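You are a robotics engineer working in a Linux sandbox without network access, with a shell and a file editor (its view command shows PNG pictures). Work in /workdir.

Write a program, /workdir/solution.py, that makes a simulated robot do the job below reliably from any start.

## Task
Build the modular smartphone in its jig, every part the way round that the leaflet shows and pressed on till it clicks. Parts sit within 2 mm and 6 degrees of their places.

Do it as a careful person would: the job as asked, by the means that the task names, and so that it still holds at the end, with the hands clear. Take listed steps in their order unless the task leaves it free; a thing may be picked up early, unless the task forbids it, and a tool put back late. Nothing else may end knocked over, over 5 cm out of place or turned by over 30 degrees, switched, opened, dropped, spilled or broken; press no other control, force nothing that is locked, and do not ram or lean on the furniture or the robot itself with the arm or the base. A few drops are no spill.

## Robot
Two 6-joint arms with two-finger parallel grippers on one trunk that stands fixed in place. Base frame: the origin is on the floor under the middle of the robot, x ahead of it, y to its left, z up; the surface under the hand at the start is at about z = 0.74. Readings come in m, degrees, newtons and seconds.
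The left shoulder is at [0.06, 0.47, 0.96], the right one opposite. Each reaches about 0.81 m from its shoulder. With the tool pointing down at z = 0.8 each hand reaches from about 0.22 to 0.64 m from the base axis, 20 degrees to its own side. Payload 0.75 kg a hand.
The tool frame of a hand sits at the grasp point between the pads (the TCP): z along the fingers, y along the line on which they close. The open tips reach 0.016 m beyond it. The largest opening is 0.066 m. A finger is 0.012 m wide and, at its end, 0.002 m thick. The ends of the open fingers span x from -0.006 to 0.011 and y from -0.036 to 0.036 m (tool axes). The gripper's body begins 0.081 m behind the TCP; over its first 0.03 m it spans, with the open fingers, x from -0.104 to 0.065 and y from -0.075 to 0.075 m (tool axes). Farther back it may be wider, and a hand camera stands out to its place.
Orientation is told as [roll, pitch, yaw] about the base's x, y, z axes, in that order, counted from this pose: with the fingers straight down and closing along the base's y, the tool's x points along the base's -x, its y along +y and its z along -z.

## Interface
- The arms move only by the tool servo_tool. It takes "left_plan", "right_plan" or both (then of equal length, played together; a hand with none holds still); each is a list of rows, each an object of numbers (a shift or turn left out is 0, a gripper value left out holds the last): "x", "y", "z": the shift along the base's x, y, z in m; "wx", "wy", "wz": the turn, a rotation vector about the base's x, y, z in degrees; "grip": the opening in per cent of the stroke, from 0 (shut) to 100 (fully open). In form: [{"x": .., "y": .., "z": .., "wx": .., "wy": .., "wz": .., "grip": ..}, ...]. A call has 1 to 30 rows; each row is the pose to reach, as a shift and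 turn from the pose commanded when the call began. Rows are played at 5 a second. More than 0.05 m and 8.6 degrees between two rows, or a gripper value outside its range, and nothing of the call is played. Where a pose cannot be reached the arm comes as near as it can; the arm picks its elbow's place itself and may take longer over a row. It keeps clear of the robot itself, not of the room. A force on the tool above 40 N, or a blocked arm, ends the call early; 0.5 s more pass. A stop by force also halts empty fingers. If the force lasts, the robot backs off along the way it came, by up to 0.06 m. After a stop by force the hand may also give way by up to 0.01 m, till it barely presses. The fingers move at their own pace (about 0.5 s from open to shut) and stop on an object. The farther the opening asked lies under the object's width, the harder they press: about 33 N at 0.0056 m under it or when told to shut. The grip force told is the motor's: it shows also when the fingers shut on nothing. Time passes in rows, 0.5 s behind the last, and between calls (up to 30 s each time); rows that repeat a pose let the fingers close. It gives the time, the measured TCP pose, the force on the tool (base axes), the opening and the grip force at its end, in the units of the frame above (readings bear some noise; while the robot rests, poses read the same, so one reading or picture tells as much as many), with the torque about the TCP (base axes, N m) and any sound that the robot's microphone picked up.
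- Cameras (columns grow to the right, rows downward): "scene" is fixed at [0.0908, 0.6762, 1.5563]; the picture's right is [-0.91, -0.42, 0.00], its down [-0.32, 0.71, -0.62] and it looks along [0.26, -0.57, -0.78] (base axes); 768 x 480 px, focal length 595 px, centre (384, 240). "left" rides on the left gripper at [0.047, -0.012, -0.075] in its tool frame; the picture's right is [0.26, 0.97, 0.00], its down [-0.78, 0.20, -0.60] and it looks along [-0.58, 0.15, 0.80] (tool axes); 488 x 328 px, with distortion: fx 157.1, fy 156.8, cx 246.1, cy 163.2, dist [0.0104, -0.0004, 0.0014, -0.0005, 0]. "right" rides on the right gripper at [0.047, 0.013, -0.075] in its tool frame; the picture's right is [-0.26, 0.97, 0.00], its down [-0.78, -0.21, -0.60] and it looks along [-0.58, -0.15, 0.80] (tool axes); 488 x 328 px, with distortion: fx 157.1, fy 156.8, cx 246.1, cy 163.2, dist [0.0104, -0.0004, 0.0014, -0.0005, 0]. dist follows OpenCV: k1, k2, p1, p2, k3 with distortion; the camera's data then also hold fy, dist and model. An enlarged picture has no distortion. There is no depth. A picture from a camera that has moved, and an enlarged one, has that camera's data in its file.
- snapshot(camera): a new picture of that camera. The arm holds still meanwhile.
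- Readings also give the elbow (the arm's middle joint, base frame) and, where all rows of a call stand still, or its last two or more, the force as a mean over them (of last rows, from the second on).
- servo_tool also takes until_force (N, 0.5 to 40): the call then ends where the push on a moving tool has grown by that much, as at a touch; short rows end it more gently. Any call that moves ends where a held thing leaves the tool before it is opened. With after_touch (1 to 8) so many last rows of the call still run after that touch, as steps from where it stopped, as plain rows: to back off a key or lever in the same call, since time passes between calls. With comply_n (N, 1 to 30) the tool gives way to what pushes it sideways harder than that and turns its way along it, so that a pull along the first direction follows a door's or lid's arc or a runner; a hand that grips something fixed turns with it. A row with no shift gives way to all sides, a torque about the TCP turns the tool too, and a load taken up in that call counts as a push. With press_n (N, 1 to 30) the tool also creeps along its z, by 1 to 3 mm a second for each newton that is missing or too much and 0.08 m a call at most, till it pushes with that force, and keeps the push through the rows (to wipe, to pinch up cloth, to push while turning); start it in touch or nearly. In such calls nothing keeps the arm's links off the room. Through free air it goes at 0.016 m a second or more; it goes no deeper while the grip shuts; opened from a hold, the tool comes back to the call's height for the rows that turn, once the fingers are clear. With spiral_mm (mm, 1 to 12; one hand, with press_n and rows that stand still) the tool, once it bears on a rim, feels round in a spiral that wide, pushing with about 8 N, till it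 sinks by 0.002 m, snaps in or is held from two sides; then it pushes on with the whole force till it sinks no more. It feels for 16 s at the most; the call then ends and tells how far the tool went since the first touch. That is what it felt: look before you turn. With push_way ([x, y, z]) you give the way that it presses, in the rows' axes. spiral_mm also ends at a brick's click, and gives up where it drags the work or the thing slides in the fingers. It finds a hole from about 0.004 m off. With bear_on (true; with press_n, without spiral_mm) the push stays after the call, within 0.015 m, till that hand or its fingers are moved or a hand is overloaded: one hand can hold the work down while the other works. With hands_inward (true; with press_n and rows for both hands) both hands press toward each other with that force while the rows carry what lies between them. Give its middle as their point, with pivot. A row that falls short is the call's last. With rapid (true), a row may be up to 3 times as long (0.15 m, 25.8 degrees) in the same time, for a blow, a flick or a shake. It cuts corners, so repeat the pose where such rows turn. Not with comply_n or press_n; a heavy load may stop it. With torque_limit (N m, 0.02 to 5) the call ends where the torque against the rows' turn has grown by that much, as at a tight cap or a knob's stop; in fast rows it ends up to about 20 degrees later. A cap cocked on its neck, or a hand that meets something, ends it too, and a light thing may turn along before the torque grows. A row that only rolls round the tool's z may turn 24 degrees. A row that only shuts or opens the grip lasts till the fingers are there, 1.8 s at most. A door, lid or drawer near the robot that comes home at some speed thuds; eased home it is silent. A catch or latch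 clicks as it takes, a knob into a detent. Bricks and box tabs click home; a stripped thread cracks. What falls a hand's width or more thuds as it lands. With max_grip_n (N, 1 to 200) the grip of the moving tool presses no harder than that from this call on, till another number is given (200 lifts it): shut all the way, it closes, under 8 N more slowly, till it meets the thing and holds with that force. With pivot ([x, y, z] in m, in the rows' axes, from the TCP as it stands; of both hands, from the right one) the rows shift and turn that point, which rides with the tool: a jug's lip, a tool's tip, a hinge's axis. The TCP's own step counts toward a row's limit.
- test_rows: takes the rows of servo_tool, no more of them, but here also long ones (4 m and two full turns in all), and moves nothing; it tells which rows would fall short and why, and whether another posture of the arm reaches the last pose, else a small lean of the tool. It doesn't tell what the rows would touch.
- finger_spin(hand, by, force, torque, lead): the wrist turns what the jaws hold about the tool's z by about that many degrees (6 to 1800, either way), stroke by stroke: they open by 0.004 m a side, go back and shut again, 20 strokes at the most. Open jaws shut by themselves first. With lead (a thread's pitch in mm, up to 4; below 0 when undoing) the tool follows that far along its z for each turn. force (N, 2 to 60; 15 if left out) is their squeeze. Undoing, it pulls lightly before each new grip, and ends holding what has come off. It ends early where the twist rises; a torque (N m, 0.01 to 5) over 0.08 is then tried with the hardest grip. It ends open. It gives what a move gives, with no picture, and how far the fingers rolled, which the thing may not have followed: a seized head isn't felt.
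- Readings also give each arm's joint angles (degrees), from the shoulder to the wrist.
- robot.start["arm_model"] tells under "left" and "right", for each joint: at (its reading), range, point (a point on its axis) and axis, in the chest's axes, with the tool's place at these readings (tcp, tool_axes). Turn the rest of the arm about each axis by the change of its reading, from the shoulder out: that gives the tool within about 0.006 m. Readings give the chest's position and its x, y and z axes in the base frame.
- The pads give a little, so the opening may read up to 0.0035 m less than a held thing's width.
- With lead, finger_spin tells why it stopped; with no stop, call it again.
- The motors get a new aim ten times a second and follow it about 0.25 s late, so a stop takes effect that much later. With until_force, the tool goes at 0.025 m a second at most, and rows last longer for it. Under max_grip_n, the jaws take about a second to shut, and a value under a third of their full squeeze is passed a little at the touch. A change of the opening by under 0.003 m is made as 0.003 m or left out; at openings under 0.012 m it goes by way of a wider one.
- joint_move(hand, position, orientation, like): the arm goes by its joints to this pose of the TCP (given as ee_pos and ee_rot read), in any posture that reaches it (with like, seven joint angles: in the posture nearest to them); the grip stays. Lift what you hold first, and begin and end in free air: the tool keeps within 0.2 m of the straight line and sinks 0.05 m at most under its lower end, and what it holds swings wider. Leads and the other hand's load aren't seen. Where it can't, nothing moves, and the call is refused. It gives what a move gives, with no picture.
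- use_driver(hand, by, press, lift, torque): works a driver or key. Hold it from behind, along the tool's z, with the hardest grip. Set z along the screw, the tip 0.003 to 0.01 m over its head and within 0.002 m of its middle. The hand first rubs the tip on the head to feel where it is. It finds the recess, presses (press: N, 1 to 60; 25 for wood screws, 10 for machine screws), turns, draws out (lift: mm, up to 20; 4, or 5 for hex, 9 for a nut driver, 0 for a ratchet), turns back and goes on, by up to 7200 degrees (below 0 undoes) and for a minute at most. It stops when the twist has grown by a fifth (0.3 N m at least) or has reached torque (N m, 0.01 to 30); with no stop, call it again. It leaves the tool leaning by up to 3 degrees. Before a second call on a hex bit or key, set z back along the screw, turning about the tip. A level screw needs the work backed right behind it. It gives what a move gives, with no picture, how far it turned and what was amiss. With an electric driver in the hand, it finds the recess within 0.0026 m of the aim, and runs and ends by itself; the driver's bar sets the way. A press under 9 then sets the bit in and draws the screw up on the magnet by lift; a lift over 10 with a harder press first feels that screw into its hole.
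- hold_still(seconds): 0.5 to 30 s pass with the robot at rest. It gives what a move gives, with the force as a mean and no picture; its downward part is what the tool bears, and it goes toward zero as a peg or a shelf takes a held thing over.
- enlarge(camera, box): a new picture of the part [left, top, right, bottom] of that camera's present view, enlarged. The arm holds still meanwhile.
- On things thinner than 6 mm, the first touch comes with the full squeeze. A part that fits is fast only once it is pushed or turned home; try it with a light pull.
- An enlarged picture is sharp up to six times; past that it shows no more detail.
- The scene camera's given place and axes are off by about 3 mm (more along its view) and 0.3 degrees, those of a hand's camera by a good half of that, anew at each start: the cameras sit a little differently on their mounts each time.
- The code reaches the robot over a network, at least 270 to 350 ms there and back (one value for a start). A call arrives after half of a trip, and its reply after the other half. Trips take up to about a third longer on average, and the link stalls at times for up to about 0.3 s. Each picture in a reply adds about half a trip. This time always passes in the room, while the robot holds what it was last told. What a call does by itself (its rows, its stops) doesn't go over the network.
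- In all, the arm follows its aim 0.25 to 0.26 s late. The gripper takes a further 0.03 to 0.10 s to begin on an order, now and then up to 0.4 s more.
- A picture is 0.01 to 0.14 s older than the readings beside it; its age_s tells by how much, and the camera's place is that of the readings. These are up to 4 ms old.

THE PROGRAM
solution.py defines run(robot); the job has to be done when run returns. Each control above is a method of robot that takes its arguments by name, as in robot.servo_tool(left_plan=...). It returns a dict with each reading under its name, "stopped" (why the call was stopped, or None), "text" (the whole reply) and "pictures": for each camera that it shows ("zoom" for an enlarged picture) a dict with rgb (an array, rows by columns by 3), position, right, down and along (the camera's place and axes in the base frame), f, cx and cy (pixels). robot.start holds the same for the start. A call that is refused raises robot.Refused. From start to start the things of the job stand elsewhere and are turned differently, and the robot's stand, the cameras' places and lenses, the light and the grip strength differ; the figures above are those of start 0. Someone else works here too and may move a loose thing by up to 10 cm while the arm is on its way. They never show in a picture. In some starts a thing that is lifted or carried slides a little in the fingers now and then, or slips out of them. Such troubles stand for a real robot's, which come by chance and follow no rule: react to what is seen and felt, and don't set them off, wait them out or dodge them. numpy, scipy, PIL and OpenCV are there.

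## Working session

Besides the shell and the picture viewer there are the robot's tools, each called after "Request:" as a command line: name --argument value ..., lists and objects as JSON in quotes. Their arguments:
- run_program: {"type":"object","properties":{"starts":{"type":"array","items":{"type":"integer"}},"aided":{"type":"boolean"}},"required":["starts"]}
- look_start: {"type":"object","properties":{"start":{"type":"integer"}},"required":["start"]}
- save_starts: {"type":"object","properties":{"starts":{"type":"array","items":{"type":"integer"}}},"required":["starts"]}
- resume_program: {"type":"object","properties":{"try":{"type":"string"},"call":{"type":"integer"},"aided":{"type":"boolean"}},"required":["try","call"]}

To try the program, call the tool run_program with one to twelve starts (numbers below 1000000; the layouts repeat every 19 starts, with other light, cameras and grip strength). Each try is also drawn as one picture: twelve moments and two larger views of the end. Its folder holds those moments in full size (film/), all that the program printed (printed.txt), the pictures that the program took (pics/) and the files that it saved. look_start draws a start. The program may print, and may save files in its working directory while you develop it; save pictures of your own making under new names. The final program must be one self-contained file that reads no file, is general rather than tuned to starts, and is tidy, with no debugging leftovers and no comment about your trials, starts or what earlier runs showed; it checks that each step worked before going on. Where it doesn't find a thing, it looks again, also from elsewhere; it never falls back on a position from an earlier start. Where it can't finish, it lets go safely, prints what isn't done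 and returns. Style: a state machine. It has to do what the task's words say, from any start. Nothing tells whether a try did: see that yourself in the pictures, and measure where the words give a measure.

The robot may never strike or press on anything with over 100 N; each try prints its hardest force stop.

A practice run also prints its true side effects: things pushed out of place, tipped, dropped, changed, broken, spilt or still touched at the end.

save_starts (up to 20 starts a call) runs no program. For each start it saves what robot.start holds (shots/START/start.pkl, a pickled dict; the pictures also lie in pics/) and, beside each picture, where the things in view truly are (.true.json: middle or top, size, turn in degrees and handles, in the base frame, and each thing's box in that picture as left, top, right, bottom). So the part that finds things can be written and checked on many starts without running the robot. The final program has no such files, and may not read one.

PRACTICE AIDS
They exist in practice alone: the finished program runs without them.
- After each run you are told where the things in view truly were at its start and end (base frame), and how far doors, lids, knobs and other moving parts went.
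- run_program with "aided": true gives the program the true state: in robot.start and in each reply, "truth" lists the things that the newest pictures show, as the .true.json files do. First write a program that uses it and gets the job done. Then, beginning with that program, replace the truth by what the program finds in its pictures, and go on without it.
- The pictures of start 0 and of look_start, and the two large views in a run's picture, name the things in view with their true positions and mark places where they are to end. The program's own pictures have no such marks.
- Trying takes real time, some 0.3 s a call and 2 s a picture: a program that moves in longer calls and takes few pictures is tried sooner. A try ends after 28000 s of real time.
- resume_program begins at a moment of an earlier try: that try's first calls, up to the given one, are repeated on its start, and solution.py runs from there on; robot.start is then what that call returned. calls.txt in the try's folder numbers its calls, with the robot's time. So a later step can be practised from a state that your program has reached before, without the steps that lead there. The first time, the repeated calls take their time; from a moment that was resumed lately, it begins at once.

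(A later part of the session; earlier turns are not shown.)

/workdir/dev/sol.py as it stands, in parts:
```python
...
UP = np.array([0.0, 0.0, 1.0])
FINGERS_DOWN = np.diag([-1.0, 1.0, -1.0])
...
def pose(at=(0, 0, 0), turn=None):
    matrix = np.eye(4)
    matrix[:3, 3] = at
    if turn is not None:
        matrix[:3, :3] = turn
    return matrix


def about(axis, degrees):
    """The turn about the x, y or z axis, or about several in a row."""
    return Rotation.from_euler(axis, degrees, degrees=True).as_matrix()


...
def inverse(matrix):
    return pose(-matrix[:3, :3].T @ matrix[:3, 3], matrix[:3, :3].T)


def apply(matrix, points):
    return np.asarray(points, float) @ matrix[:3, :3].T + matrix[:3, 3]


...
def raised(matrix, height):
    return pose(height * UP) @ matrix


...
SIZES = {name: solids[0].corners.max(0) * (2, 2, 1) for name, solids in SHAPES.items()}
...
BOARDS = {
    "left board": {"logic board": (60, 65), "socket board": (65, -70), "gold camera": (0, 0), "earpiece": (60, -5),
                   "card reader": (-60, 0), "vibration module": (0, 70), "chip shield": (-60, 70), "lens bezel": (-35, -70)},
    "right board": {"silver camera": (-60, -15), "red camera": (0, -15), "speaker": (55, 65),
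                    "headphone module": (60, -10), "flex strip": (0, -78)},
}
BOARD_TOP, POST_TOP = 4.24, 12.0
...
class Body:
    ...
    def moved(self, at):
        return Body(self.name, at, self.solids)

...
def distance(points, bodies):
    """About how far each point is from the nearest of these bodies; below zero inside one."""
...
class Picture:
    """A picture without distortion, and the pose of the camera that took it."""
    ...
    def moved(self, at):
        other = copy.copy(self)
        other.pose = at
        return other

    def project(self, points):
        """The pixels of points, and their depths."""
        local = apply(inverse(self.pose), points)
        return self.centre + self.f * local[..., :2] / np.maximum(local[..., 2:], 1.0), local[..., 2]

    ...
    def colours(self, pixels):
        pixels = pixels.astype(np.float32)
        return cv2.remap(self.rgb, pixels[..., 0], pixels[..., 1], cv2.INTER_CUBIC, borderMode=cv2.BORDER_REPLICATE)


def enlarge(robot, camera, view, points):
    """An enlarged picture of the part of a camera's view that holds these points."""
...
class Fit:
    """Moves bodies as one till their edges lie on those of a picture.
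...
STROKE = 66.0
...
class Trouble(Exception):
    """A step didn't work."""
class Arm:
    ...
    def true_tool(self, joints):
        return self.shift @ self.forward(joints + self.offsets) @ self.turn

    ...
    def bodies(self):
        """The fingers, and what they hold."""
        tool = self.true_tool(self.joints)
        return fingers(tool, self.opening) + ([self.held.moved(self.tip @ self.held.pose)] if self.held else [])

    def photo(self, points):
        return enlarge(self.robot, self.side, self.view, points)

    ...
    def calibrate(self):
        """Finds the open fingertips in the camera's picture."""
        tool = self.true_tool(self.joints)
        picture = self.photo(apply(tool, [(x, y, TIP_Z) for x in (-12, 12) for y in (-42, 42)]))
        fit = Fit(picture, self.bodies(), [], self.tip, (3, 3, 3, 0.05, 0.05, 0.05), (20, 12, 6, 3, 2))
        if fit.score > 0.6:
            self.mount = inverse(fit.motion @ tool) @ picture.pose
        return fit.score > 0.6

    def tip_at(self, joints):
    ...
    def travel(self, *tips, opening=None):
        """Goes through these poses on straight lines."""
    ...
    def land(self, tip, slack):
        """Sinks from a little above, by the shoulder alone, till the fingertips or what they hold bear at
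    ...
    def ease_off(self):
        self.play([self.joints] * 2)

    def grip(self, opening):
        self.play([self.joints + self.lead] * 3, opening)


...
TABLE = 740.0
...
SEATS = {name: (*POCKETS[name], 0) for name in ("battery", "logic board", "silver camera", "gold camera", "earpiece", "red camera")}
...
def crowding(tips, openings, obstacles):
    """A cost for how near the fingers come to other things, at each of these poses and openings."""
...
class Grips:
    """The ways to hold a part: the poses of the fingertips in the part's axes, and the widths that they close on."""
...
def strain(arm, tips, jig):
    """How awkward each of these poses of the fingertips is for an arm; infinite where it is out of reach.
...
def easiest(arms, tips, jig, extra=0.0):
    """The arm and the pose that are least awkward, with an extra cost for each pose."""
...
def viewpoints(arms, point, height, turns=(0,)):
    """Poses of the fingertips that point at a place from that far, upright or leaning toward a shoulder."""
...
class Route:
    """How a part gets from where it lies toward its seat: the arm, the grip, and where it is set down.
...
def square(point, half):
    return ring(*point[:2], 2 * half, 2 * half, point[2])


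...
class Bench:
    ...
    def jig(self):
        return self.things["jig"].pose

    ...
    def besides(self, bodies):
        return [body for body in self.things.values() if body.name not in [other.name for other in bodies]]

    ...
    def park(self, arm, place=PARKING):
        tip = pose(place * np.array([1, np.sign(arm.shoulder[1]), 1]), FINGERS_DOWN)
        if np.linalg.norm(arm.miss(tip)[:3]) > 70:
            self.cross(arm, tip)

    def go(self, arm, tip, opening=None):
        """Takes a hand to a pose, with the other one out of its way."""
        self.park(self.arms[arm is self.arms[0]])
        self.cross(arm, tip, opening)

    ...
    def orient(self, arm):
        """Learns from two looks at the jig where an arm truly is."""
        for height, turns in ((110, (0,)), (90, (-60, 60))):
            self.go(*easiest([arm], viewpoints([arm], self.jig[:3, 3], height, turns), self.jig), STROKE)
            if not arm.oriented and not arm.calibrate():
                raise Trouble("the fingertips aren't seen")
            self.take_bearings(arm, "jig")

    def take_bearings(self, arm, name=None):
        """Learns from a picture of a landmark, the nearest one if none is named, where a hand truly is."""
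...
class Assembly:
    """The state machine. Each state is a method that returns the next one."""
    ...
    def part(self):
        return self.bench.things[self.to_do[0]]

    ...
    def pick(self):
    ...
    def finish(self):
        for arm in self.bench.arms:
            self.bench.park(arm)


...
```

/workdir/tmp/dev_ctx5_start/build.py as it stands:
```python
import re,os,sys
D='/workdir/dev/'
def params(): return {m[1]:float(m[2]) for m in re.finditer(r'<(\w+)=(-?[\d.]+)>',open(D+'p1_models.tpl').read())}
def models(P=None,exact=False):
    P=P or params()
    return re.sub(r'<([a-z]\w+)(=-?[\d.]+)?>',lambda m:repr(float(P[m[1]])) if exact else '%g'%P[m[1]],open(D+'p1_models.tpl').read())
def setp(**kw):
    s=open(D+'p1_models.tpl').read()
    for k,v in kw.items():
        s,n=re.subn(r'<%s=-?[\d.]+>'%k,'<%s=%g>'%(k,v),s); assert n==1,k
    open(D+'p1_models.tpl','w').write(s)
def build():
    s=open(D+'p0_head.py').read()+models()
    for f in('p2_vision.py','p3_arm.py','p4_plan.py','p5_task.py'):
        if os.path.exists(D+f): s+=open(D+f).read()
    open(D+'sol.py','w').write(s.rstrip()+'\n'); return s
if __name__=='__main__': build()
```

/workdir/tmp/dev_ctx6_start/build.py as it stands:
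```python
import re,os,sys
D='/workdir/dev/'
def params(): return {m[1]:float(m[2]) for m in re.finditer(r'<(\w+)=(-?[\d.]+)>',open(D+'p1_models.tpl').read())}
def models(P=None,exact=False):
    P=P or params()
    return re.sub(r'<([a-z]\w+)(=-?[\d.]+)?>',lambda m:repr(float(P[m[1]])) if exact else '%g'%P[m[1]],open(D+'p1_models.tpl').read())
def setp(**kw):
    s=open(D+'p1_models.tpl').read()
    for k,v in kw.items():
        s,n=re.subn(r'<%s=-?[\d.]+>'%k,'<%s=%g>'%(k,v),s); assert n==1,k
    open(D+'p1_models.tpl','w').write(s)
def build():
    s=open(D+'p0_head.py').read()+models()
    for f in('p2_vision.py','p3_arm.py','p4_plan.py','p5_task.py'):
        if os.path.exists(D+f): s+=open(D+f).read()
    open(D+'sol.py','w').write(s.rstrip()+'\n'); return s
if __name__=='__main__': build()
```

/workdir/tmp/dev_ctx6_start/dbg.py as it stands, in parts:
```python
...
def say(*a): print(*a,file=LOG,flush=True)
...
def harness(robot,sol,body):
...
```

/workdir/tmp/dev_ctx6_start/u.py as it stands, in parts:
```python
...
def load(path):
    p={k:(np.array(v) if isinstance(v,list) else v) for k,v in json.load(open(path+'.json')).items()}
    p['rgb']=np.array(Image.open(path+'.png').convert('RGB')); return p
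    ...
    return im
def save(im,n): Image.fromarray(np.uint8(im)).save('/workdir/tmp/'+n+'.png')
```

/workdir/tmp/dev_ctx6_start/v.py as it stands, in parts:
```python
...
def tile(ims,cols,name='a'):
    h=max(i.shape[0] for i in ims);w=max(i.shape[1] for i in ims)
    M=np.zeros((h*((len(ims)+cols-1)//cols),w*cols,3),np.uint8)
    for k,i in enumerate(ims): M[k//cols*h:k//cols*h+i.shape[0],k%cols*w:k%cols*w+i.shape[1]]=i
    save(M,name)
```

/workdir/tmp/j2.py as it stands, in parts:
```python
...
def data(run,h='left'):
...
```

```bash
cd /workdir; python - <<'E'
import sys; sys.path.insert(0,'/workdir/tmp'); from ed import *
sub(A,'''        fit = Fit(picture, self.bodies(), [], self.tip, (3, 3, 3, 0.05, 0.05, 0.05), (20, 12, 6, 3, 2))
        if fit.score > 0.6:
            self.mount = inverse(fit.motion @ tool) @ picture.pose
        return fit.score > 0.6
''','''        starts = [tool @ pose((x, y, 0)) @ inverse(tool) for x in (0, -3, 3) for y in (0, -3, 3)]
        fits = [Fit(picture, self.bodies(), [], self.tip, (3, 3, 3, 0.05, 0.05, 0.05), (20, 12, 6, 3, 2), start) for start in starts]
        fit = max(fits, key=lambda fit: fit.score)
        if fit.score > 0.68:
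            self.mount = inverse(fit.motion @ tool) @ picture.pose
        return fit.score > 0.68
''')
sub(T,'''            if not arm.oriented and not arm.calibrate():
                raise Trouble("the fingertips aren't seen")
            self.take_bearings(arm, "jig")
''','''            if arm.oriented or arm.calibrate():
                self.take_bearings(arm, "jig")
        if not arm.oriented:
            raise Trouble("the fingertips aren't seen")
''')
E
python dev/build.py
cat > solution.py <<'E'
import sys; sys.path.insert(0,'/workdir/dev')
import dbg, sol, pickle, os
from sol import *
from dbg import say
TN={'green logic board':'logic board','blue socket board':'socket board','large silver camera':'silver camera','gold camera':'gold camera','small red camera':'red camera','grey earpiece':'earpiece','black speaker box':'speaker','white card reader':'card reader','purple headphone module':'headphone module','copper vibration module':'vibration module','chip shield':'chip shield','amber flex strip':'flex strip','black lens bezel':'lens bezel'}
def run(robot): dbg.harness(robot,sol,body)
def enc(p): return dict(f=p.f,centre=p.centre,pose=p.pose,png=cv2.imencode('.png',p.rgb.astype(np.uint8))[1])
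def leaning(point,az,tilt,half): return pose(point,about('z',az)@about('y',tilt)@about('z',half)@FINGERS_DOWN)
def probe(A):
    b=A.bench; things=list(b.things.values())
    for half,tilt,pt in ((0,55,(-104,0,-110)),(0,66,(-104,0,-110)),(180,68,(58,0,-92)),(180,78,(58,0,-92))):
        best=None
        for arm in b.arms:
            tips=np.array([leaning((x,y,0),az,tilt,half) for x in range(280,520,20) for y in range(-400,401,20) for az in range(0,360,30)])
            low=(tips@np.r_[pt,1])[:,:3]; tips[:,2,3]+=TABLE-low[:,2]; low[:,2]=TABLE
            c=strain(arm,tips,b.jig)+np.where((distance(low+3*UP,things)>45)&(low[:,0]>b.front+70),0,np.inf)
            if best is None or c.min()<best[0]: best=c.min(),arm,tips[c.argmin()]
        c,arm,tip=best; say('probe',half,tilt,c,arm.side,tip[:3,3])
        up=pose(tip[:3,3]*(1,1,0)+850*UP,FINGERS_DOWN)
        b.park(b.arms[arm is b.arms[0]]); arm.travel(raised(arm.tip,max(0,870-arm.tip[2,3])),raised(tip,90),opening=30); arm.travel(raised(tip,22))
        for h in np.arange(16,-14,-4):
            ok=arm.land(raised(tip,h),1.0); arm.ease_off()
            z=arm.tip[:3,2]; say('   ',h,ok,'tip z %.1f'%(arm.tip[2,3]-TABLE),'up in tool',arm.tip[2,:3]*100,'pred %.1f'%(apply(arm.tip,pt)[2]-TABLE))
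            if ok: break
        arm.travel(raised(arm.tip,90))
def body(robot):
    A=Assembly(robot); b=A.bench; seed=int(os.getcwd().split('start')[-1]); rng=np.random.default_rng(seed); DATA=[]
    state=A.survey
    while len(A.to_do)>14 or not b.things: state=state()
    if seed%2: 
        try: probe(A)
        except Trouble as t: say('TROUBLE',t)
    names=[n for n in rng.permutation(list(TN.values()))]; used=[]
    for name in names:
      try:
        name=str(name); A.to_do=[name]; part=A.part
        g=Grips(name); tips=part.pose@g.poses; others=b.besides([part])
        c=np.array([strain(a,tips,b.jig) for a in b.arms])+g.costs+crowding(tips,g.widths+8,others); i,w=np.unravel_index(c.argmin(),c.shape)
        r=A.route=Route.__new__(Route); arm=A.arm=r.arm=b.arms[i]; r.grip,r.width,r.spare=g.poses[w],g.widths[w],9
        if A.pick()!=A.set_down: continue
        where=rng.choice(['jig','board','any'],p=(.25,.4,.35)); allb=list(b.things.values())
        for k in range(3000):
            p=np.array([rng.uniform(300,b.jig[0,3]+70),rng.uniform(-550,550),TABLE])
            dj,db=distance(p+UP,[b.things['jig']]),distance(p+UP,[b.things[n] for n in BOARDS])
            if k<1500 and (where=='jig' and dj>-.5 or where=='board' and db>-.5): continue
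            if min(dj,db)>30 or distance(p+12*UP,[x for x in allb if x.name in SEATS and x.name!='battery' and x is not part])<25 or any(np.linalg.norm(p-u)<55 for u in used): continue
            tips=np.array([leaning(p+(62+20*(dj<0)+(25 if name=='flex strip' else 0))*UP,az,rng.uniform(70,88),180) for az in range(0,360,15)])
            c=strain(arm,tips,b.jig)
            if c.min()<27: break
        else: tips=[raised(arm.tip,30)]; c=np.zeros(1); p=arm.tip[:3,3]
        tip=tips[c.argmin()]; used.append(p)
        arm.travel(raised(arm.tip,110)); b.park(b.arms[arm is b.arms[0]]); arm.travel(raised(tip,70),tip); arm.held=None; arm.grip(r.width+15); arm.travel(raised(arm.tip,80))
        b.things.pop(name); t=None
        for k in range(2):
            point=np.r_[(p[:2] if t is None else 1e3*np.array(t['centre'][:2]))+rng.uniform(-20,20,2)*k,TABLE+POST_TOP]
            arm,tip=easiest(b.arms,viewpoints(b.arms,point,55,(-30,0,30) if k==0 else (-80,80)),b.jig)
            b.go(arm,tip,STROKE)
            try: b.take_bearings(arm)
            except Trouble: pass
            over=arm.photo(square(point,80)); tt=[x for x in robot.truth if TN.get(x['name'])==name]; t=tt[0] if tt else t
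            say('DROP',name,t and (t['centre'],t['yaw'],t.get('tilt')))
            v=arm.view; c0=v.project(point)[0]; w,h=v.size/6; tiles=[]
            for ix in (-1,0,1):
                for iy in (-1.5,-.5,.5,1.5) if k==0 else (-1,0,1):
                    m=np.clip(c0+(ix*(w-3),iy*(h-3)),(w/2+1,h/2+1),v.size-(w/2+1,h/2+1))
                    tiles.append(enc(Picture(robot.enlarge(camera=arm.side,box=[m[0]-w/2,m[1]-h/2,m[0]+w/2,m[1]+h/2])['pictures']['zoom']).moved(v.pose)))
            DATA.append(dict(name=name,truth=t,all=robot.truth,point=point,over=enc(over),tiles=tiles,view=(v.f,v.centre,v.pose),tool=arm.true_tool(arm.joints),things={n:x.pose for n,x in b.things.items()}))
            pickle.dump(DATA,open('data.pkl','wb'))
      except Trouble as t:
        say('TROUBLE',t); A.arm.held=None; A.arm.travel(raised(A.arm.tip,80),opening=60)
    A.finish()
E
free -m | head -2
```

```text
               total        used        free      shared  buff/cache   available
Mem:            3984         372        2834          13        1010        3612
```

Request:
run_program --starts '[3,14,12,27]' --aided true

```text
start 3: the program ran to its end; ended at 1144 s after 646 calls; force stops 0; side effects: none; picture: runs/030_start3/film.png
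truly, at the start (base frame, m): slim black battery middle [0.3, -0.275, 0.743], turned -71.0 degrees; green logic board middle [0.445, 0.375, 0.754], turned -75.0 degrees; blue socket board middle [0.316, 0.336, 0.755], turned -75.0 degrees; large silver camera middle [0.319, -0.009, 0.755], turned -86.0 degrees; gold camera middle [0.366, 0.416, 0.755], turned -75.0 degrees; small red camera middle [0.323, -0.069, 0.755], turned -86.0 degrees; grey earpiece middle [0.377, 0.357, 0.754], turned -75.0 degrees; black speaker box middle [0.407, -0.118, 0.755], turned -86.0 degrees; white card reader middle [0.351, 0.474, 0.754], turned -75.0 degrees; purple headphone module middle [0.333, -0.129, 0.755], turned -86.0 degrees; copper vibration module middle [0.434, 0.434, 0.754], turned -75.0 degrees; chip shield middle [0.419, 0.492, 0.754], turned -75.0 degrees; amber flex strip middle [0.261, -0.074, 0.755], turned -86.0 degrees; orange back shell middle [0.3, 0.146, 0.751], turned -73.0 degrees; black lens bezel middle [0.29, 0.432, 0.754], turned -75.0 degrees; smartphone frame middle [0.423, 0.14, 0.757], turned -90.0 degrees
truly, at the end (base frame, m): 
battery: clicked into its seat

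start 14: the program ran to its end; ended at 1011 s after 628 calls; force stops 0; side effects: none; picture: runs/030_start14/film.png
truly, at the start (base frame, m): slim black battery middle [0.5, -0.155, 0.753], turned 58.0 degrees; green logic board middle [0.517, 0.243, 0.754], turned -102.0 degrees; blue socket board middle [0.384, 0.266, 0.755], turned -102.0 degrees; large silver camera middle [0.384, -0.125, 0.755], turned -83.0 degrees; gold camera middle [0.466, 0.314, 0.755], turned -102.0 degrees; small red camera middle [0.391, -0.185, 0.755], turned -83.0 degrees; grey earpiece middle [0.449, 0.257, 0.754], turned -102.0 degrees; black speaker box middle [0.477, -0.23, 0.755], turned -83.0 degrees; white card reader middle [0.478, 0.373, 0.754], turned -102.0 degrees; purple headphone module middle [0.403, -0.244, 0.755], turned -83.0 degrees; copper vibration module middle [0.534, 0.3, 0.754], turned -102.0 degrees; chip shield middle [0.547, 0.359, 0.754], turned -102.0 degrees; amber flex strip middle [0.328, -0.192, 0.755], turned -83.0 degrees; orange back shell middle [0.346, 0.061, 0.751], turned -99.0 degrees; black lens bezel middle [0.404, 0.363, 0.754], turned -102.0 degrees; smartphone frame middle [0.473, 0.09, 0.757], turned -90.0 degrees
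truly, at the end (base frame, m): slim black battery middle [0.473, 0.09, 0.761], turned -90.0 degrees; green logic board middle [0.473, 0.372, 0.754], turned 64.0 degrees; blue socket board middle [0.403, -0.088, 0.748], turned -119.0 degrees; large silver camera middle [0.47, -0.029, 0.743], turned 95.0 degrees; gold camera middle [0.447, 0.205, 0.743], turned -36.0 degrees; small red camera middle [0.497, 0.086, 0.768], turned -31.0 degrees; grey earpiece middle [0.44, 0.309, 0.747], turned -3.0 degrees; black speaker box middle [0.447, -0.169, 0.752], turned 48.0 degrees; white card reader middle [0.352, 0.427, 0.742], turned 44.0 degrees; purple headphone module middle [0.37, -0.12, 0.749], turned 57.0 degrees; copper vibration module middle [0.448, -0.147, 0.754], turned 91.0 degrees; chip shield middle [0.482, 0.071, 0.766], turned -163.0 degrees; amber flex strip middle [0.554, -0.293, 0.743], turned 149.0 degrees; orange back shell middle [0.346, 0.061, 0.751], turned -99.0 degrees; black lens bezel middle [0.296, 0.338, 0.75], turned -173.0 degrees; small blue plug middle [0.318, -0.57, 0.744], turned 0.0 degrees
battery: clicked into its seat

start 12: the program crashed; ended at 746 s after 398 calls; force stops 0; side effects: none; picture: runs/030_start12/film.png
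truly, at the start (base frame, m): slim black battery middle [0.605, -0.091, 0.743], turned 28.0 degrees; green logic board middle [0.408, 0.3, 0.754], turned -114.0 degrees; blue socket board middle [0.283, 0.352, 0.755], turned -114.0 degrees; large silver camera middle [0.341, -0.03, 0.755], turned -77.0 degrees; gold camera middle [0.374, 0.381, 0.755], turned -114.0 degrees; small red camera middle [0.355, -0.089, 0.755], turned -77.0 degrees; grey earpiece middle [0.344, 0.329, 0.754], turned -114.0 degrees; black speaker box middle [0.445, -0.124, 0.755], turned -77.0 degrees; white card reader middle [0.398, 0.436, 0.754], turned -114.0 degrees; purple headphone module middle [0.373, -0.146, 0.755], turned -77.0 degrees; copper vibration module middle [0.437, 0.353, 0.754], turned -114.0 degrees; chip shield middle [0.462, 0.407, 0.754], turned -114.0 degrees; amber flex strip middle [0.293, -0.103, 0.755], turned -77.0 degrees; orange back shell middle [0.287, 0.134, 0.751], turned -95.0 degrees; black lens bezel middle [0.324, 0.442, 0.754], turned -114.0 degrees; module board middle [0.369, -0.085, 0.746], turned -77.0 degrees
truly, at the end (base frame, m): slim black battery middle [0.423, 0.14, 0.761], turned -90.0 degrees; green logic board middle [0.497, -0.173, 0.745], turned -113.0 degrees; blue socket board middle [0.332, 0.037, 0.743], turned -165.0 degrees; large silver camera middle [0.33, -0.031, 0.752], turned -100.0 degrees; gold camera middle [0.374, 0.381, 0.755], turned -114.0 degrees; small red camera middle [0.395, 0.247, 0.743], turned -16.0 degrees; grey earpiece middle [0.37, -0.091, 0.747], turned -104.0 degrees; black speaker box middle [0.377, -0.031, 0.748], turned -58.0 degrees; white card reader middle [0.497, 0.217, 0.742], turned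 -122.0 degrees; purple headphone module middle [0.373, -0.146, 0.755], turned -77.0 degrees; chip shield middle [0.473, 0.429, 0.747], turned 120.0 degrees; amber flex strip middle [0.367, -0.211, 0.746], turned 124.0 degrees; orange back shell middle [0.287, 0.134, 0.751], turned -95.0 degrees; black lens bezel middle [0.324, 0.442, 0.754], turned -114.0 degrees; module board middle [0.369, -0.085, 0.746], turned -77.0 degrees; module board middle [0.374, 0.381, 0.746], turned -114.0 degrees
battery: clicked into its seat
Traceback (most recent call last):
  File "solution.py", line 52, in body
    arm.travel(raised(arm.tip,110)); b.park(b.arms[arm is b.arms[0]]); arm.travel(raised(tip,70),tip); arm.held=None; arm.grip(r.width+15); arm.travel(raised(arm.tip,80))
                                                                       ~~~~~~~~~~^^^^^^^^^^^^^^^^^^^^
  File "/workdir/dev/dbg.py", line 59, in g
    try: return f(self,*a,**k)
                ~^^^^^^^^^^^^^
  File "/workdir/dev/sol.py", line 731, in travel
    self.follow(path[1:], ways, opening)
    ~~~~~~~~~~~^^^^^^^^^^^^^^^^^^^^^^^^^
  File "/workdir/dev/sol.py", line 691, in follow
    self.play(aims + aims[-1:] * 2 + [path[-1]], opening)
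    ~~~~~~~~~^^^^^^^^^^^^^^^^^^^^^^^^^^^^^^^^^^^^^^^^^^^^
  File "/workdir/dev/sol.py", line 678, in play
    raise Trouble(reply["stopped"] or "the arm falls short")
sol.Trouble: the arm falls short

During handling of the above exception, another exception occurred:

Traceback (most recent call last):
  File "solution.py", line 6, in run
    def run(robot): dbg.harness(robot,sol,body)
                    ~~~~~~~~~~~^^^^^^^^^^^^^^^^
  File "/workdir/dev/dbg.py", line 85, in harness
    try: body(r)
         ~~~~^^^
  File "solution.py", line 70, in body
    say('TROUBLE',t); A.arm.held=None; A.arm.travel(raised(A.arm.tip,80),opening=60)
                                       ~~~~~~~~~~~~^^^^^^^^^^^^^^^^^^^^^^^^^^^^^^^^^
  File "/workdir/dev/dbg.py", line 59, in g
    try: return f(self,*a,**k)
                ~^^^^^^^^^^^^^
  File "/workdir/dev/sol.py", line 731, in travel
    self.follow(path[1:], ways, opening)
    ~~~~~~~~~~~^^^^^^^^^^^^^^^^^^^^^^^^^
  File "/workdir/dev/sol.py", line 691, in follow
    self.play(aims + aims[-1:] * 2 + [path[-1]], opening)
    ~~~~~~~~~^^^^^^^^^^^^^^^^^^^^^^^^^^^^^^^^^^^^^^^^^^^^
  File "/workdir/dev/sol.py", line 678, in play
    raise Trouble(reply["stopped"] or "the arm falls short")
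sol.Trouble: the arm falls short

start 27: the program crashed; ended at 638 s after 318 calls; force stops 0; side effects: none; picture: runs/030_start27/film.png
truly, at the start (base frame, m): slim black battery middle [0.577, -0.361, 0.743], turned 75.0 degrees; green logic board middle [0.583, 0.229, 0.754], turned -86.0 degrees; blue socket board middle [0.449, 0.214, 0.755], turned -86.0 degrees; large silver camera middle [0.465, -0.112, 0.755], turned -93.0 degrees; gold camera middle [0.514, 0.284, 0.755], turned -86.0 degrees; small red camera middle [0.462, -0.172, 0.755], turned -93.0 degrees; grey earpiece middle [0.513, 0.224, 0.754], turned -86.0 degrees; black speaker box middle [0.539, -0.231, 0.755], turned -93.0 degrees; white card reader middle [0.509, 0.344, 0.754], turned -86.0 degrees; purple headphone module middle [0.464, -0.232, 0.755], turned -93.0 degrees; copper vibration module middle [0.584, 0.289, 0.754], turned -86.0 degrees; chip shield middle [0.579, 0.349, 0.754], turned -86.0 degrees; amber flex strip middle [0.399, -0.169, 0.755], turned -93.0 degrees; orange back shell middle [0.376, 0.034, 0.751], turned -111.0 degrees; black lens bezel middle [0.441, 0.313, 0.754], turned -86.0 degrees; module board middle [0.477, -0.173, 0.746], turned -93.0 degrees
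truly, at the end (base frame, m): slim black battery middle [0.523, 0.04, 0.761], turned -90.0 degrees; green logic board middle [0.551, 0.175, 0.745], turned 22.0 degrees; blue socket board middle [0.443, 0.257, 0.748], turned -162.0 degrees; large silver camera middle [0.465, -0.112, 0.755], turned -93.0 degrees; gold camera middle [0.514, 0.284, 0.755], turned -86.0 degrees; small red camera middle [0.462, -0.172, 0.755], turned -93.0 degrees; grey earpiece middle [0.513, 0.224, 0.754], turned -86.0 degrees; black speaker box middle [0.526, -0.24, 0.752], turned 31.0 degrees; white card reader middle [0.509, 0.344, 0.754], turned -86.0 degrees; purple headphone module middle [0.464, -0.232, 0.755], turned -93.0 degrees; copper vibration module middle [0.583, 0.303, 0.747], turned -63.0 degrees; chip shield middle [0.579, 0.349, 0.754], turned -86.0 degrees; amber flex strip middle [0.404, -0.011, 0.754], turned -67.0 degrees; orange back shell middle [0.376, 0.034, 0.751], turned -111.0 degrees; black lens bezel middle [0.441, 0.319, 0.754], turned -77.0 degrees; module board middle [0.514, 0.284, 0.746], turned -86.0 degrees
battery: clicked into its seat
Traceback (most recent call last):
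  File "solution.py", line 52, in body
    arm.travel(raised(arm.tip,110)); b.park(b.arms[arm is b.arms[0]]); arm.travel(raised(tip,70),tip); arm.held=None; arm.grip(r.width+15); arm.travel(raised(arm.tip,80))
                                                                       ~~~~~~~~~~^^^^^^^^^^^^^^^^^^^^
  File "/workdir/dev/dbg.py", line 59, in g
    try: return f(self,*a,**k)
                ~^^^^^^^^^^^^^
  File "/workdir/dev/sol.py", line 731, in travel
    self.follow(path[1:], ways, opening)
    ~~~~~~~~~~~^^^^^^^^^^^^^^^^^^^^^^^^^
  File "/workdir/dev/sol.py", line 691, in follow
    self.play(aims + aims[-1:] * 2 + [path[-1]], opening)
    ~~~~~~~~~^^^^^^^^^^^^^^^^^^^^^^^^^^^^^^^^^^^^^^^^^^^^
  File "/workdir/dev/sol.py", line 678, in play
    raise Trouble(reply["stopped"] or "the arm falls short")
sol.Trouble: the arm falls short

During handling of the above exception, another exception occurred:

Traceback (most recent call last):
  File "solution.py", line 6, in run
    def run(robot): dbg.harness(robot,sol,body)
                    ~~~~~~~~~~~^^^^^^^^^^^^^^^^
  File "/workdir/dev/dbg.py", line 85, in harness
    try: body(r)
         ~~~~^^^
  File "solution.py", line 70, in body
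    say('TROUBLE',t); A.arm.held=None; A.arm.travel(raised(A.arm.tip,80),opening=60)
                                       ~~~~~~~~~~~~^^^^^^^^^^^^^^^^^^^^^^^^^^^^^^^^^
  File "/workdir/dev/dbg.py", line 59, in g
    try: return f(self,*a,**k)
                ~^^^^^^^^^^^^^
  File "/workdir/dev/sol.py", line 731, in travel
    self.follow(path[1:], ways, opening)
    ~~~~~~~~~~~^^^^^^^^^^^^^^^^^^^^^^^^^
  File "/workdir/dev/sol.py", line 691, in follow
    self.play(aims + aims[-1:] * 2 + [path[-1]], opening)
    ~~~~~~~~~^^^^^^^^^^^^^^^^^^^^^^^^^^^^^^^^^^^^^^^^^^^^
  File "/workdir/dev/sol.py", line 678, in play
    raise Trouble(reply["stopped"] or "the arm falls short")
sol.Trouble: the arm falls short
```

```bash
cd /workdir; for s in 3 27; do grep -A6 "^probe" runs/030_start$s/log.txt | head -0; grep "^probe\|up in tool" runs/030_start$s/log.txt | cut -c1-140; done; for s in 3 14 12 27; do echo == $s; grep "^DROP\|TROUBLE\|!!" runs/030_start$s/log.txt | uniq | cut -c1-200 | awk '!s[$0]++'; done
```

```text
probe 0 55 9.513480526054197 right [ 300.  -400.   762.1]
    16 False tip z 33.2 up in tool [ 82.45   0.05 -56.59] pred 9.7
    12 False tip z 30.9 up in tool [ 81.75   0.05 -57.59] pred 9.2
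    8 False tip z 27.8 up in tool [ 82.55   0.12 -56.44] pred 4.0
    4 False tip z 23.8 up in tool [ 81.54   0.28 -57.9 ] pred 2.7
    0 True tip z 22.1 up in tool [ 81.43   0.39 -58.04] pred 1.2
probe 0 66 13.774941740408282 right [ 320.   -380.    790.27]
    16 False tip z 62.1 up in tool [ 91.07   0.69 -41.3 ] pred 12.9
    12 False tip z 59.0 up in tool [ 92.06   0.65 -39.05] pred 6.2
    8 False tip z 54.4 up in tool [ 91.36   0.73 -40.66] pred 4.1
    4 False tip z 51.9 up in tool [ 90.85   0.71 -41.77] pred 3.3
    0 True tip z 49.4 up in tool [ 90.64   0.5  -42.25] pred 1.7
probe 180 68 16.196890163391334 right [ 380.   -160.    759.31]
    16 False tip z 30.4 up in tool [-92.98   1.33 -36.79] pred 10.3
    12 False tip z 25.7 up in tool [-92.93   1.46 -36.91] pred 5.7
    8 False tip z 22.1 up in tool [-92.63   0.47 -37.66] pred 3.0
    4 True tip z 20.2 up in tool [-92.9    0.37 -37.01] pred 0.3
probe 180 78 21.101610197730345 right [ 380.  -160.   777.6]
    16 False tip z 51.0 up in tool [-97.97   0.12 -20.06] pred 12.6
    12 False tip z 43.1 up in tool [-97.95   1.26 -20.1 ] pred 4.8
    8 False tip z 40.2 up in tool [-97.62   1.54 -21.63] pred 3.5
    4 False tip z 37.4 up in tool [-97.48   0.7  -22.32] pred 1.4
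    0 True tip z 37.4 up in tool [-97.47  -0.15 -22.34] pred 1.4
probe 0 55 9.51567635011726 left [280.  400.  762.1]
    16 False tip z 34.6 up in tool [ 82.02   0.67 -57.2 ] pred 12.2
    12 False tip z 30.3 up in tool [ 81.82   0.98 -57.48] pred 8.5
    8 False tip z 26.5 up in tool [ 81.73  -0.4  -57.62] pred 4.9
    4 False tip z 22.9 up in tool [ 81.63  -0.52 -57.76] pred 1.5
    0 True tip z 22.0 up in tool [ 81.73  -0.72 -57.62] pred 0.4
probe 0 66 13.776601069632061 left [280.   320.   790.27]
    16 False tip z 62.9 up in tool [ 91.71  -0.59 -39.86] pred 11.4
    12 False tip z 59.1 up in tool [ 91.43  -0.75 -40.5 ] pred 8.5
    8 False tip z 55.0 up in tool [ 91.    -0.84 -41.45] pred 6.0
    4 False tip z 50.7 up in tool [ 91.     0.   -41.46] pred 1.7
    0 True tip z 49.8 up in tool [ 90.78   0.01 -41.93] pred 1.5
probe 180 68 16.173572236154435 right [ 480.   -240.    759.31]
    16 False tip z 29.8 up in tool [-92.92   0.75 -36.95] pred 9.9
    12 False tip z 25.6 up in tool [-92.81   1.16 -37.22] pred 6.0
    8 False tip z 22.0 up in tool [-92.62   1.33 -37.69] pred 3.0
    4 True tip z 21.7 up in tool [-92.96   0.15 -36.85] pred 1.7
probe 180 78 21.076985515900112 right [ 480.  -240.   777.6]
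    16 False tip z 50.0 up in tool [-98.11   1.62 -19.27] pred 10.8
    12 False tip z 44.6 up in tool [-98.52   1.73 -17.04] pred 3.2
    8 True tip z 44.6 up in tool [-98.52   0.89 -17.13] pred 3.2
== 3
   !! 83 None ['heard: snap']
DROP vibration module ([0.39, 0.019, 0.75], -148.0, 90)
   !! 193 None ['left hand out of reach, approached as far as the arm can: row 1 (row 1: joint 2 at its end (1 is at the shoulder); short by 0.017 m and 0.0 degrees)']
TROUBLE the arm falls short
   !! 194 None ['heard: thud']
DROP silver camera ([0.416, 0.028, 0.748], -162.0, 180)
DROP flex strip ([0.401, -0.055, 0.748], 175.0, 90)
DROP logic board ([0.42, 0.401, 0.747], -140.0, 0)
DROP socket board ([0.418, 0.125, 0.766], -119.0, 172)
   !! 386 None ['right hand out of reach, approached as far as the arm can: row 21 (row 21: joint 2 at its end (1 is at the shoulder); short by 0.018 m and 1.0 degrees)']
DROP card reader ([0.544, 0.439, 0.749], -108.0, 90)
DROP speaker ([0.421, 0.106, 0.767], 79.0, 34)
DROP chip shield ([0.301, 0.503, 0.747], 11.0, 25)
DROP earpiece ([0.413, 0.355, 0.747], 20.0, 0)
DROP gold camera ([0.371, 0.328, 0.748], 130.0, 180)
DROP headphone module ([0.397, -0.165, 0.803], -44.0, 72)
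== 14
   !! 91 None ['heard: snap']
DROP earpiece ([0.44, 0.309, 0.747], -3.0, 180)
DROP lens bezel ([0.296, 0.338, 0.75], -173.0, 90)
DROP chip shield ([0.482, 0.071, 0.766], -163.0, 0)
DROP card reader ([0.352, 0.427, 0.742], 44.0, 180)
DROP gold camera ([0.447, 0.205, 0.743], -36.0, 180)
   !! 316 None ['left hand out of reach, approached as far as the arm can: row 27 (row 27: joint 2 at its end (1 is at the shoulder); short by 0.018 m and 0.0 degrees)']
TROUBLE the arm falls short
DROP red camera ([0.497, 0.086, 0.768], -31.0, 90)
DROP speaker ([0.447, -0.169, 0.752], 48.0, 15)
DROP logic board ([0.473, 0.372, 0.754], 64.0, 0)
DROP headphone module ([0.37, -0.12, 0.749], 57.0, 90)
DROP flex strip ([0.554, -0.293, 0.743], 149.0, 177)
DROP socket board ([0.403, -0.088, 0.748], -119.0, 0)
DROP silver camera ([0.47, -0.029, 0.743], 95.0, 180)
== 12
   !! 95 None ['heard: snap']
DROP speaker ([0.377, -0.031, 0.748], -58.0, 180)
DROP socket board ([0.332, 0.037, 0.743], -165.0, 172)
   !! 194 None ['right hand out of reach, approached as far as the arm can: row 23 (row 23: joint 2 at its end (1 is at the shoulder); short by 0.005 m and 0.0 degrees)']
TROUBLE the arm falls short
   !! 195 None ['heard: thud']
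   !! 209 None ['left hand out of reach, approached as far as the arm can: row 27 (row 27: joint 2 at its end (1 is at the shoulder); short by 0.015 m and 0.0 degrees)']
   !! 210 None ['heard: thud']
DROP chip shield ([0.473, 0.429, 0.747], 120.0, 0)
DROP card reader ([0.497, 0.217, 0.742], -122.0, 0)
DROP earpiece ([0.37, -0.091, 0.747], -104.0, 0)
DROP logic board ([0.497, -0.173, 0.745], -113.0, 8)
   !! 397 None ['right hand out of reach, approached as far as the arm can: row 3 (row 3: joint 5 at its end (1 is at the shoulder); short by 0.004 m and 6.0 degrees)']
   !! 398 None ['right hand out of reach, approached as far as the arm can: row 2 (row 2: joint 5 at its end (1 is at the shoulder); short by 0.011 m and 0.0 degrees)', 'heard: thud']
== 27
   !! 77 None ['heard: snap']
DROP speaker ([0.526, -0.24, 0.752], 31.0, 34)
DROP logic board ([0.551, 0.175, 0.745], 22.0, 170)
DROP vibration module ([0.583, 0.303, 0.747], -63.0, 180)
DROP flex strip ([0.404, -0.011, 0.754], -67.0, 13)
   !! 317 None ['left hand out of reach, approached as far as the arm can: row 5 (row 5: joint 2, 5 at its end (1 is at the shoulder); short by 0.009 m and 0.0 degrees)']
TROUBLE the arm falls short
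   !! 318 None ['left hand out of reach, approached as far as the arm can: row 3 (row 3: joint 5 at its end (1 is at the shoulder); short by 0.009 m and 0.0 degrees)', 'heard: thud']
```

```bash
cd /workdir; cat > tmp/dd.py <<'E'
import sys; sys.path.insert(0,'/workdir/dev')
from v import *
import sol
def dec(e):
    p=Picture.__new__(Picture); p.rgb=cv2.imdecode(e['png'],1).astype(np.float32); p.size=np.array(p.rgb.shape[1::-1]); p.f,p.centre,p.pose=e['f'],e['centre'],e['pose']; return p
def cases():
    out=[]
    for s in (3,14,12,27):
        for d in pickle.load(open(f'/workdir/runs/030_start{s}/data.pkl','rb')): d['start']=s; out.append(d)
    return out
def photo(d,points):
    """emulates an enlargement from the tiles"""
    f,c,T=d['view']; v=dec(d['over']); over=copy.copy(v); v.f,v.centre,v.size=f,c,np.array([488,328])
    px=np.clip(v.project(points)[0],0,v.size); low,high=px.min(0),px.max(0)
    size=v.size*np.clip(np.max((high-low)/v.size),1/6,.99); corner=np.clip((low+high-size)/2,.1,v.size-size-.1); z=488/size[0]
    p=copy.copy(v); p.f=f*z; p.centre=(c+.5-corner)*z-.5; p.size=np.array([488,327])
    uv=np.dstack(np.meshgrid(np.arange(488),np.arange(327))).astype(np.float32); n=(uv-p.centre)/p.f
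    rgb=over.colours(n*over.f+over.centre)
    if '_t' not in d: d['_t']=[dec(t) for t in d['tiles']]
    for t in d['_t']:
        q=n*t.f+t.centre; ok=np.all((q>1)&(q<t.size-2),-1)
        if ok.any():
            s=copy.copy(t)
            if z<5: s.rgb=cv2.GaussianBlur(t.rgb,(0,0),.8*np.sqrt((6/z)**2-1))
            rgb[ok]=s.colours(q)[ok]
    p.rgb=rgb; return p
if __name__=='__main__':
    ims=[]
    for i,d in enumerate(cases()):
        if i%2==int(sys.argv[1]): 
            c=1e3*np.array(d['truth']['centre']); p=photo(d,square(c,np.hypot(*SIZES[d['name']][:2])/2+6))
            im=cv2.resize((255*(np.clip(p.rgb,0,255)/255)**.8).astype(np.uint8),None,fx=.53,fy=.53,interpolation=cv2.INTER_AREA)
            cv2.putText(im,'%d %s %s'%(i,d['name'],d['truth'].get('tilt')),(3,14),0,.45,(255,0,255),1); ims.append(im)
    tile(ims,6)
E
python tmp/dd.py 1; python - <<'E'
import pickle,numpy as np
st,log=pickle.load(open('/workdir/runs/030_start3/log.pkl','rb'))
print(st['arm_model']['left']['range'])
for n in (192,193,385,386):
    r=log[n-1][3]; print(n,log[n-1][1],[ (r.get(s+'_ee_pos'),r.get(s+'_joint angles')) for s in ('left','right')])
E
```

```text
[[-175.0, 175.0], [-104.0, 70.0], [0.0, 0.0], [2.0, 178.0], [-175.0, 175.0], [-105.0, 126.0], [-175.0, 175.0]]
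192 servo_tool [([0.4584, -0.0536, 0.8406], [69.2, 70.5, 0.0, 41.9, -82.1, 70.7, 108.1]), ([0.3018, -0.4292, 0.9975], [7.4, -21.3, 0.0, 123.6, 2.7, 76.1, 12.1])]
193 servo_tool [([0.4584, -0.0538, 0.8402], [69.2, 70.5, 0.0, 42.0, -82.2, 70.6, 108.3]), ([0.3018, -0.4292, 0.9975], [7.4, -21.3, 0.0, 123.6, 2.7, 76.1, 12.1])]
385 servo_tool [([0.2988, 0.4343, 1.0001], [5.9, -19.3, 0.0, 121.6, 3.2, 80.4, 5.6]), ([0.3181, -0.0622, 0.8977], [56.6, 28.2, 0.0, 81.0, 2.8, 69.3, -31.9])]
386 servo_tool [([0.2988, 0.4343, 1.0001], [5.9, -19.4, 0.0, 121.6, 3.2, 80.4, 5.6]), ([0.392, 0.2147, 0.8675], [56.8, 69.7, 0.0, 39.0, 96.5, 29.5, -98.7])]
```

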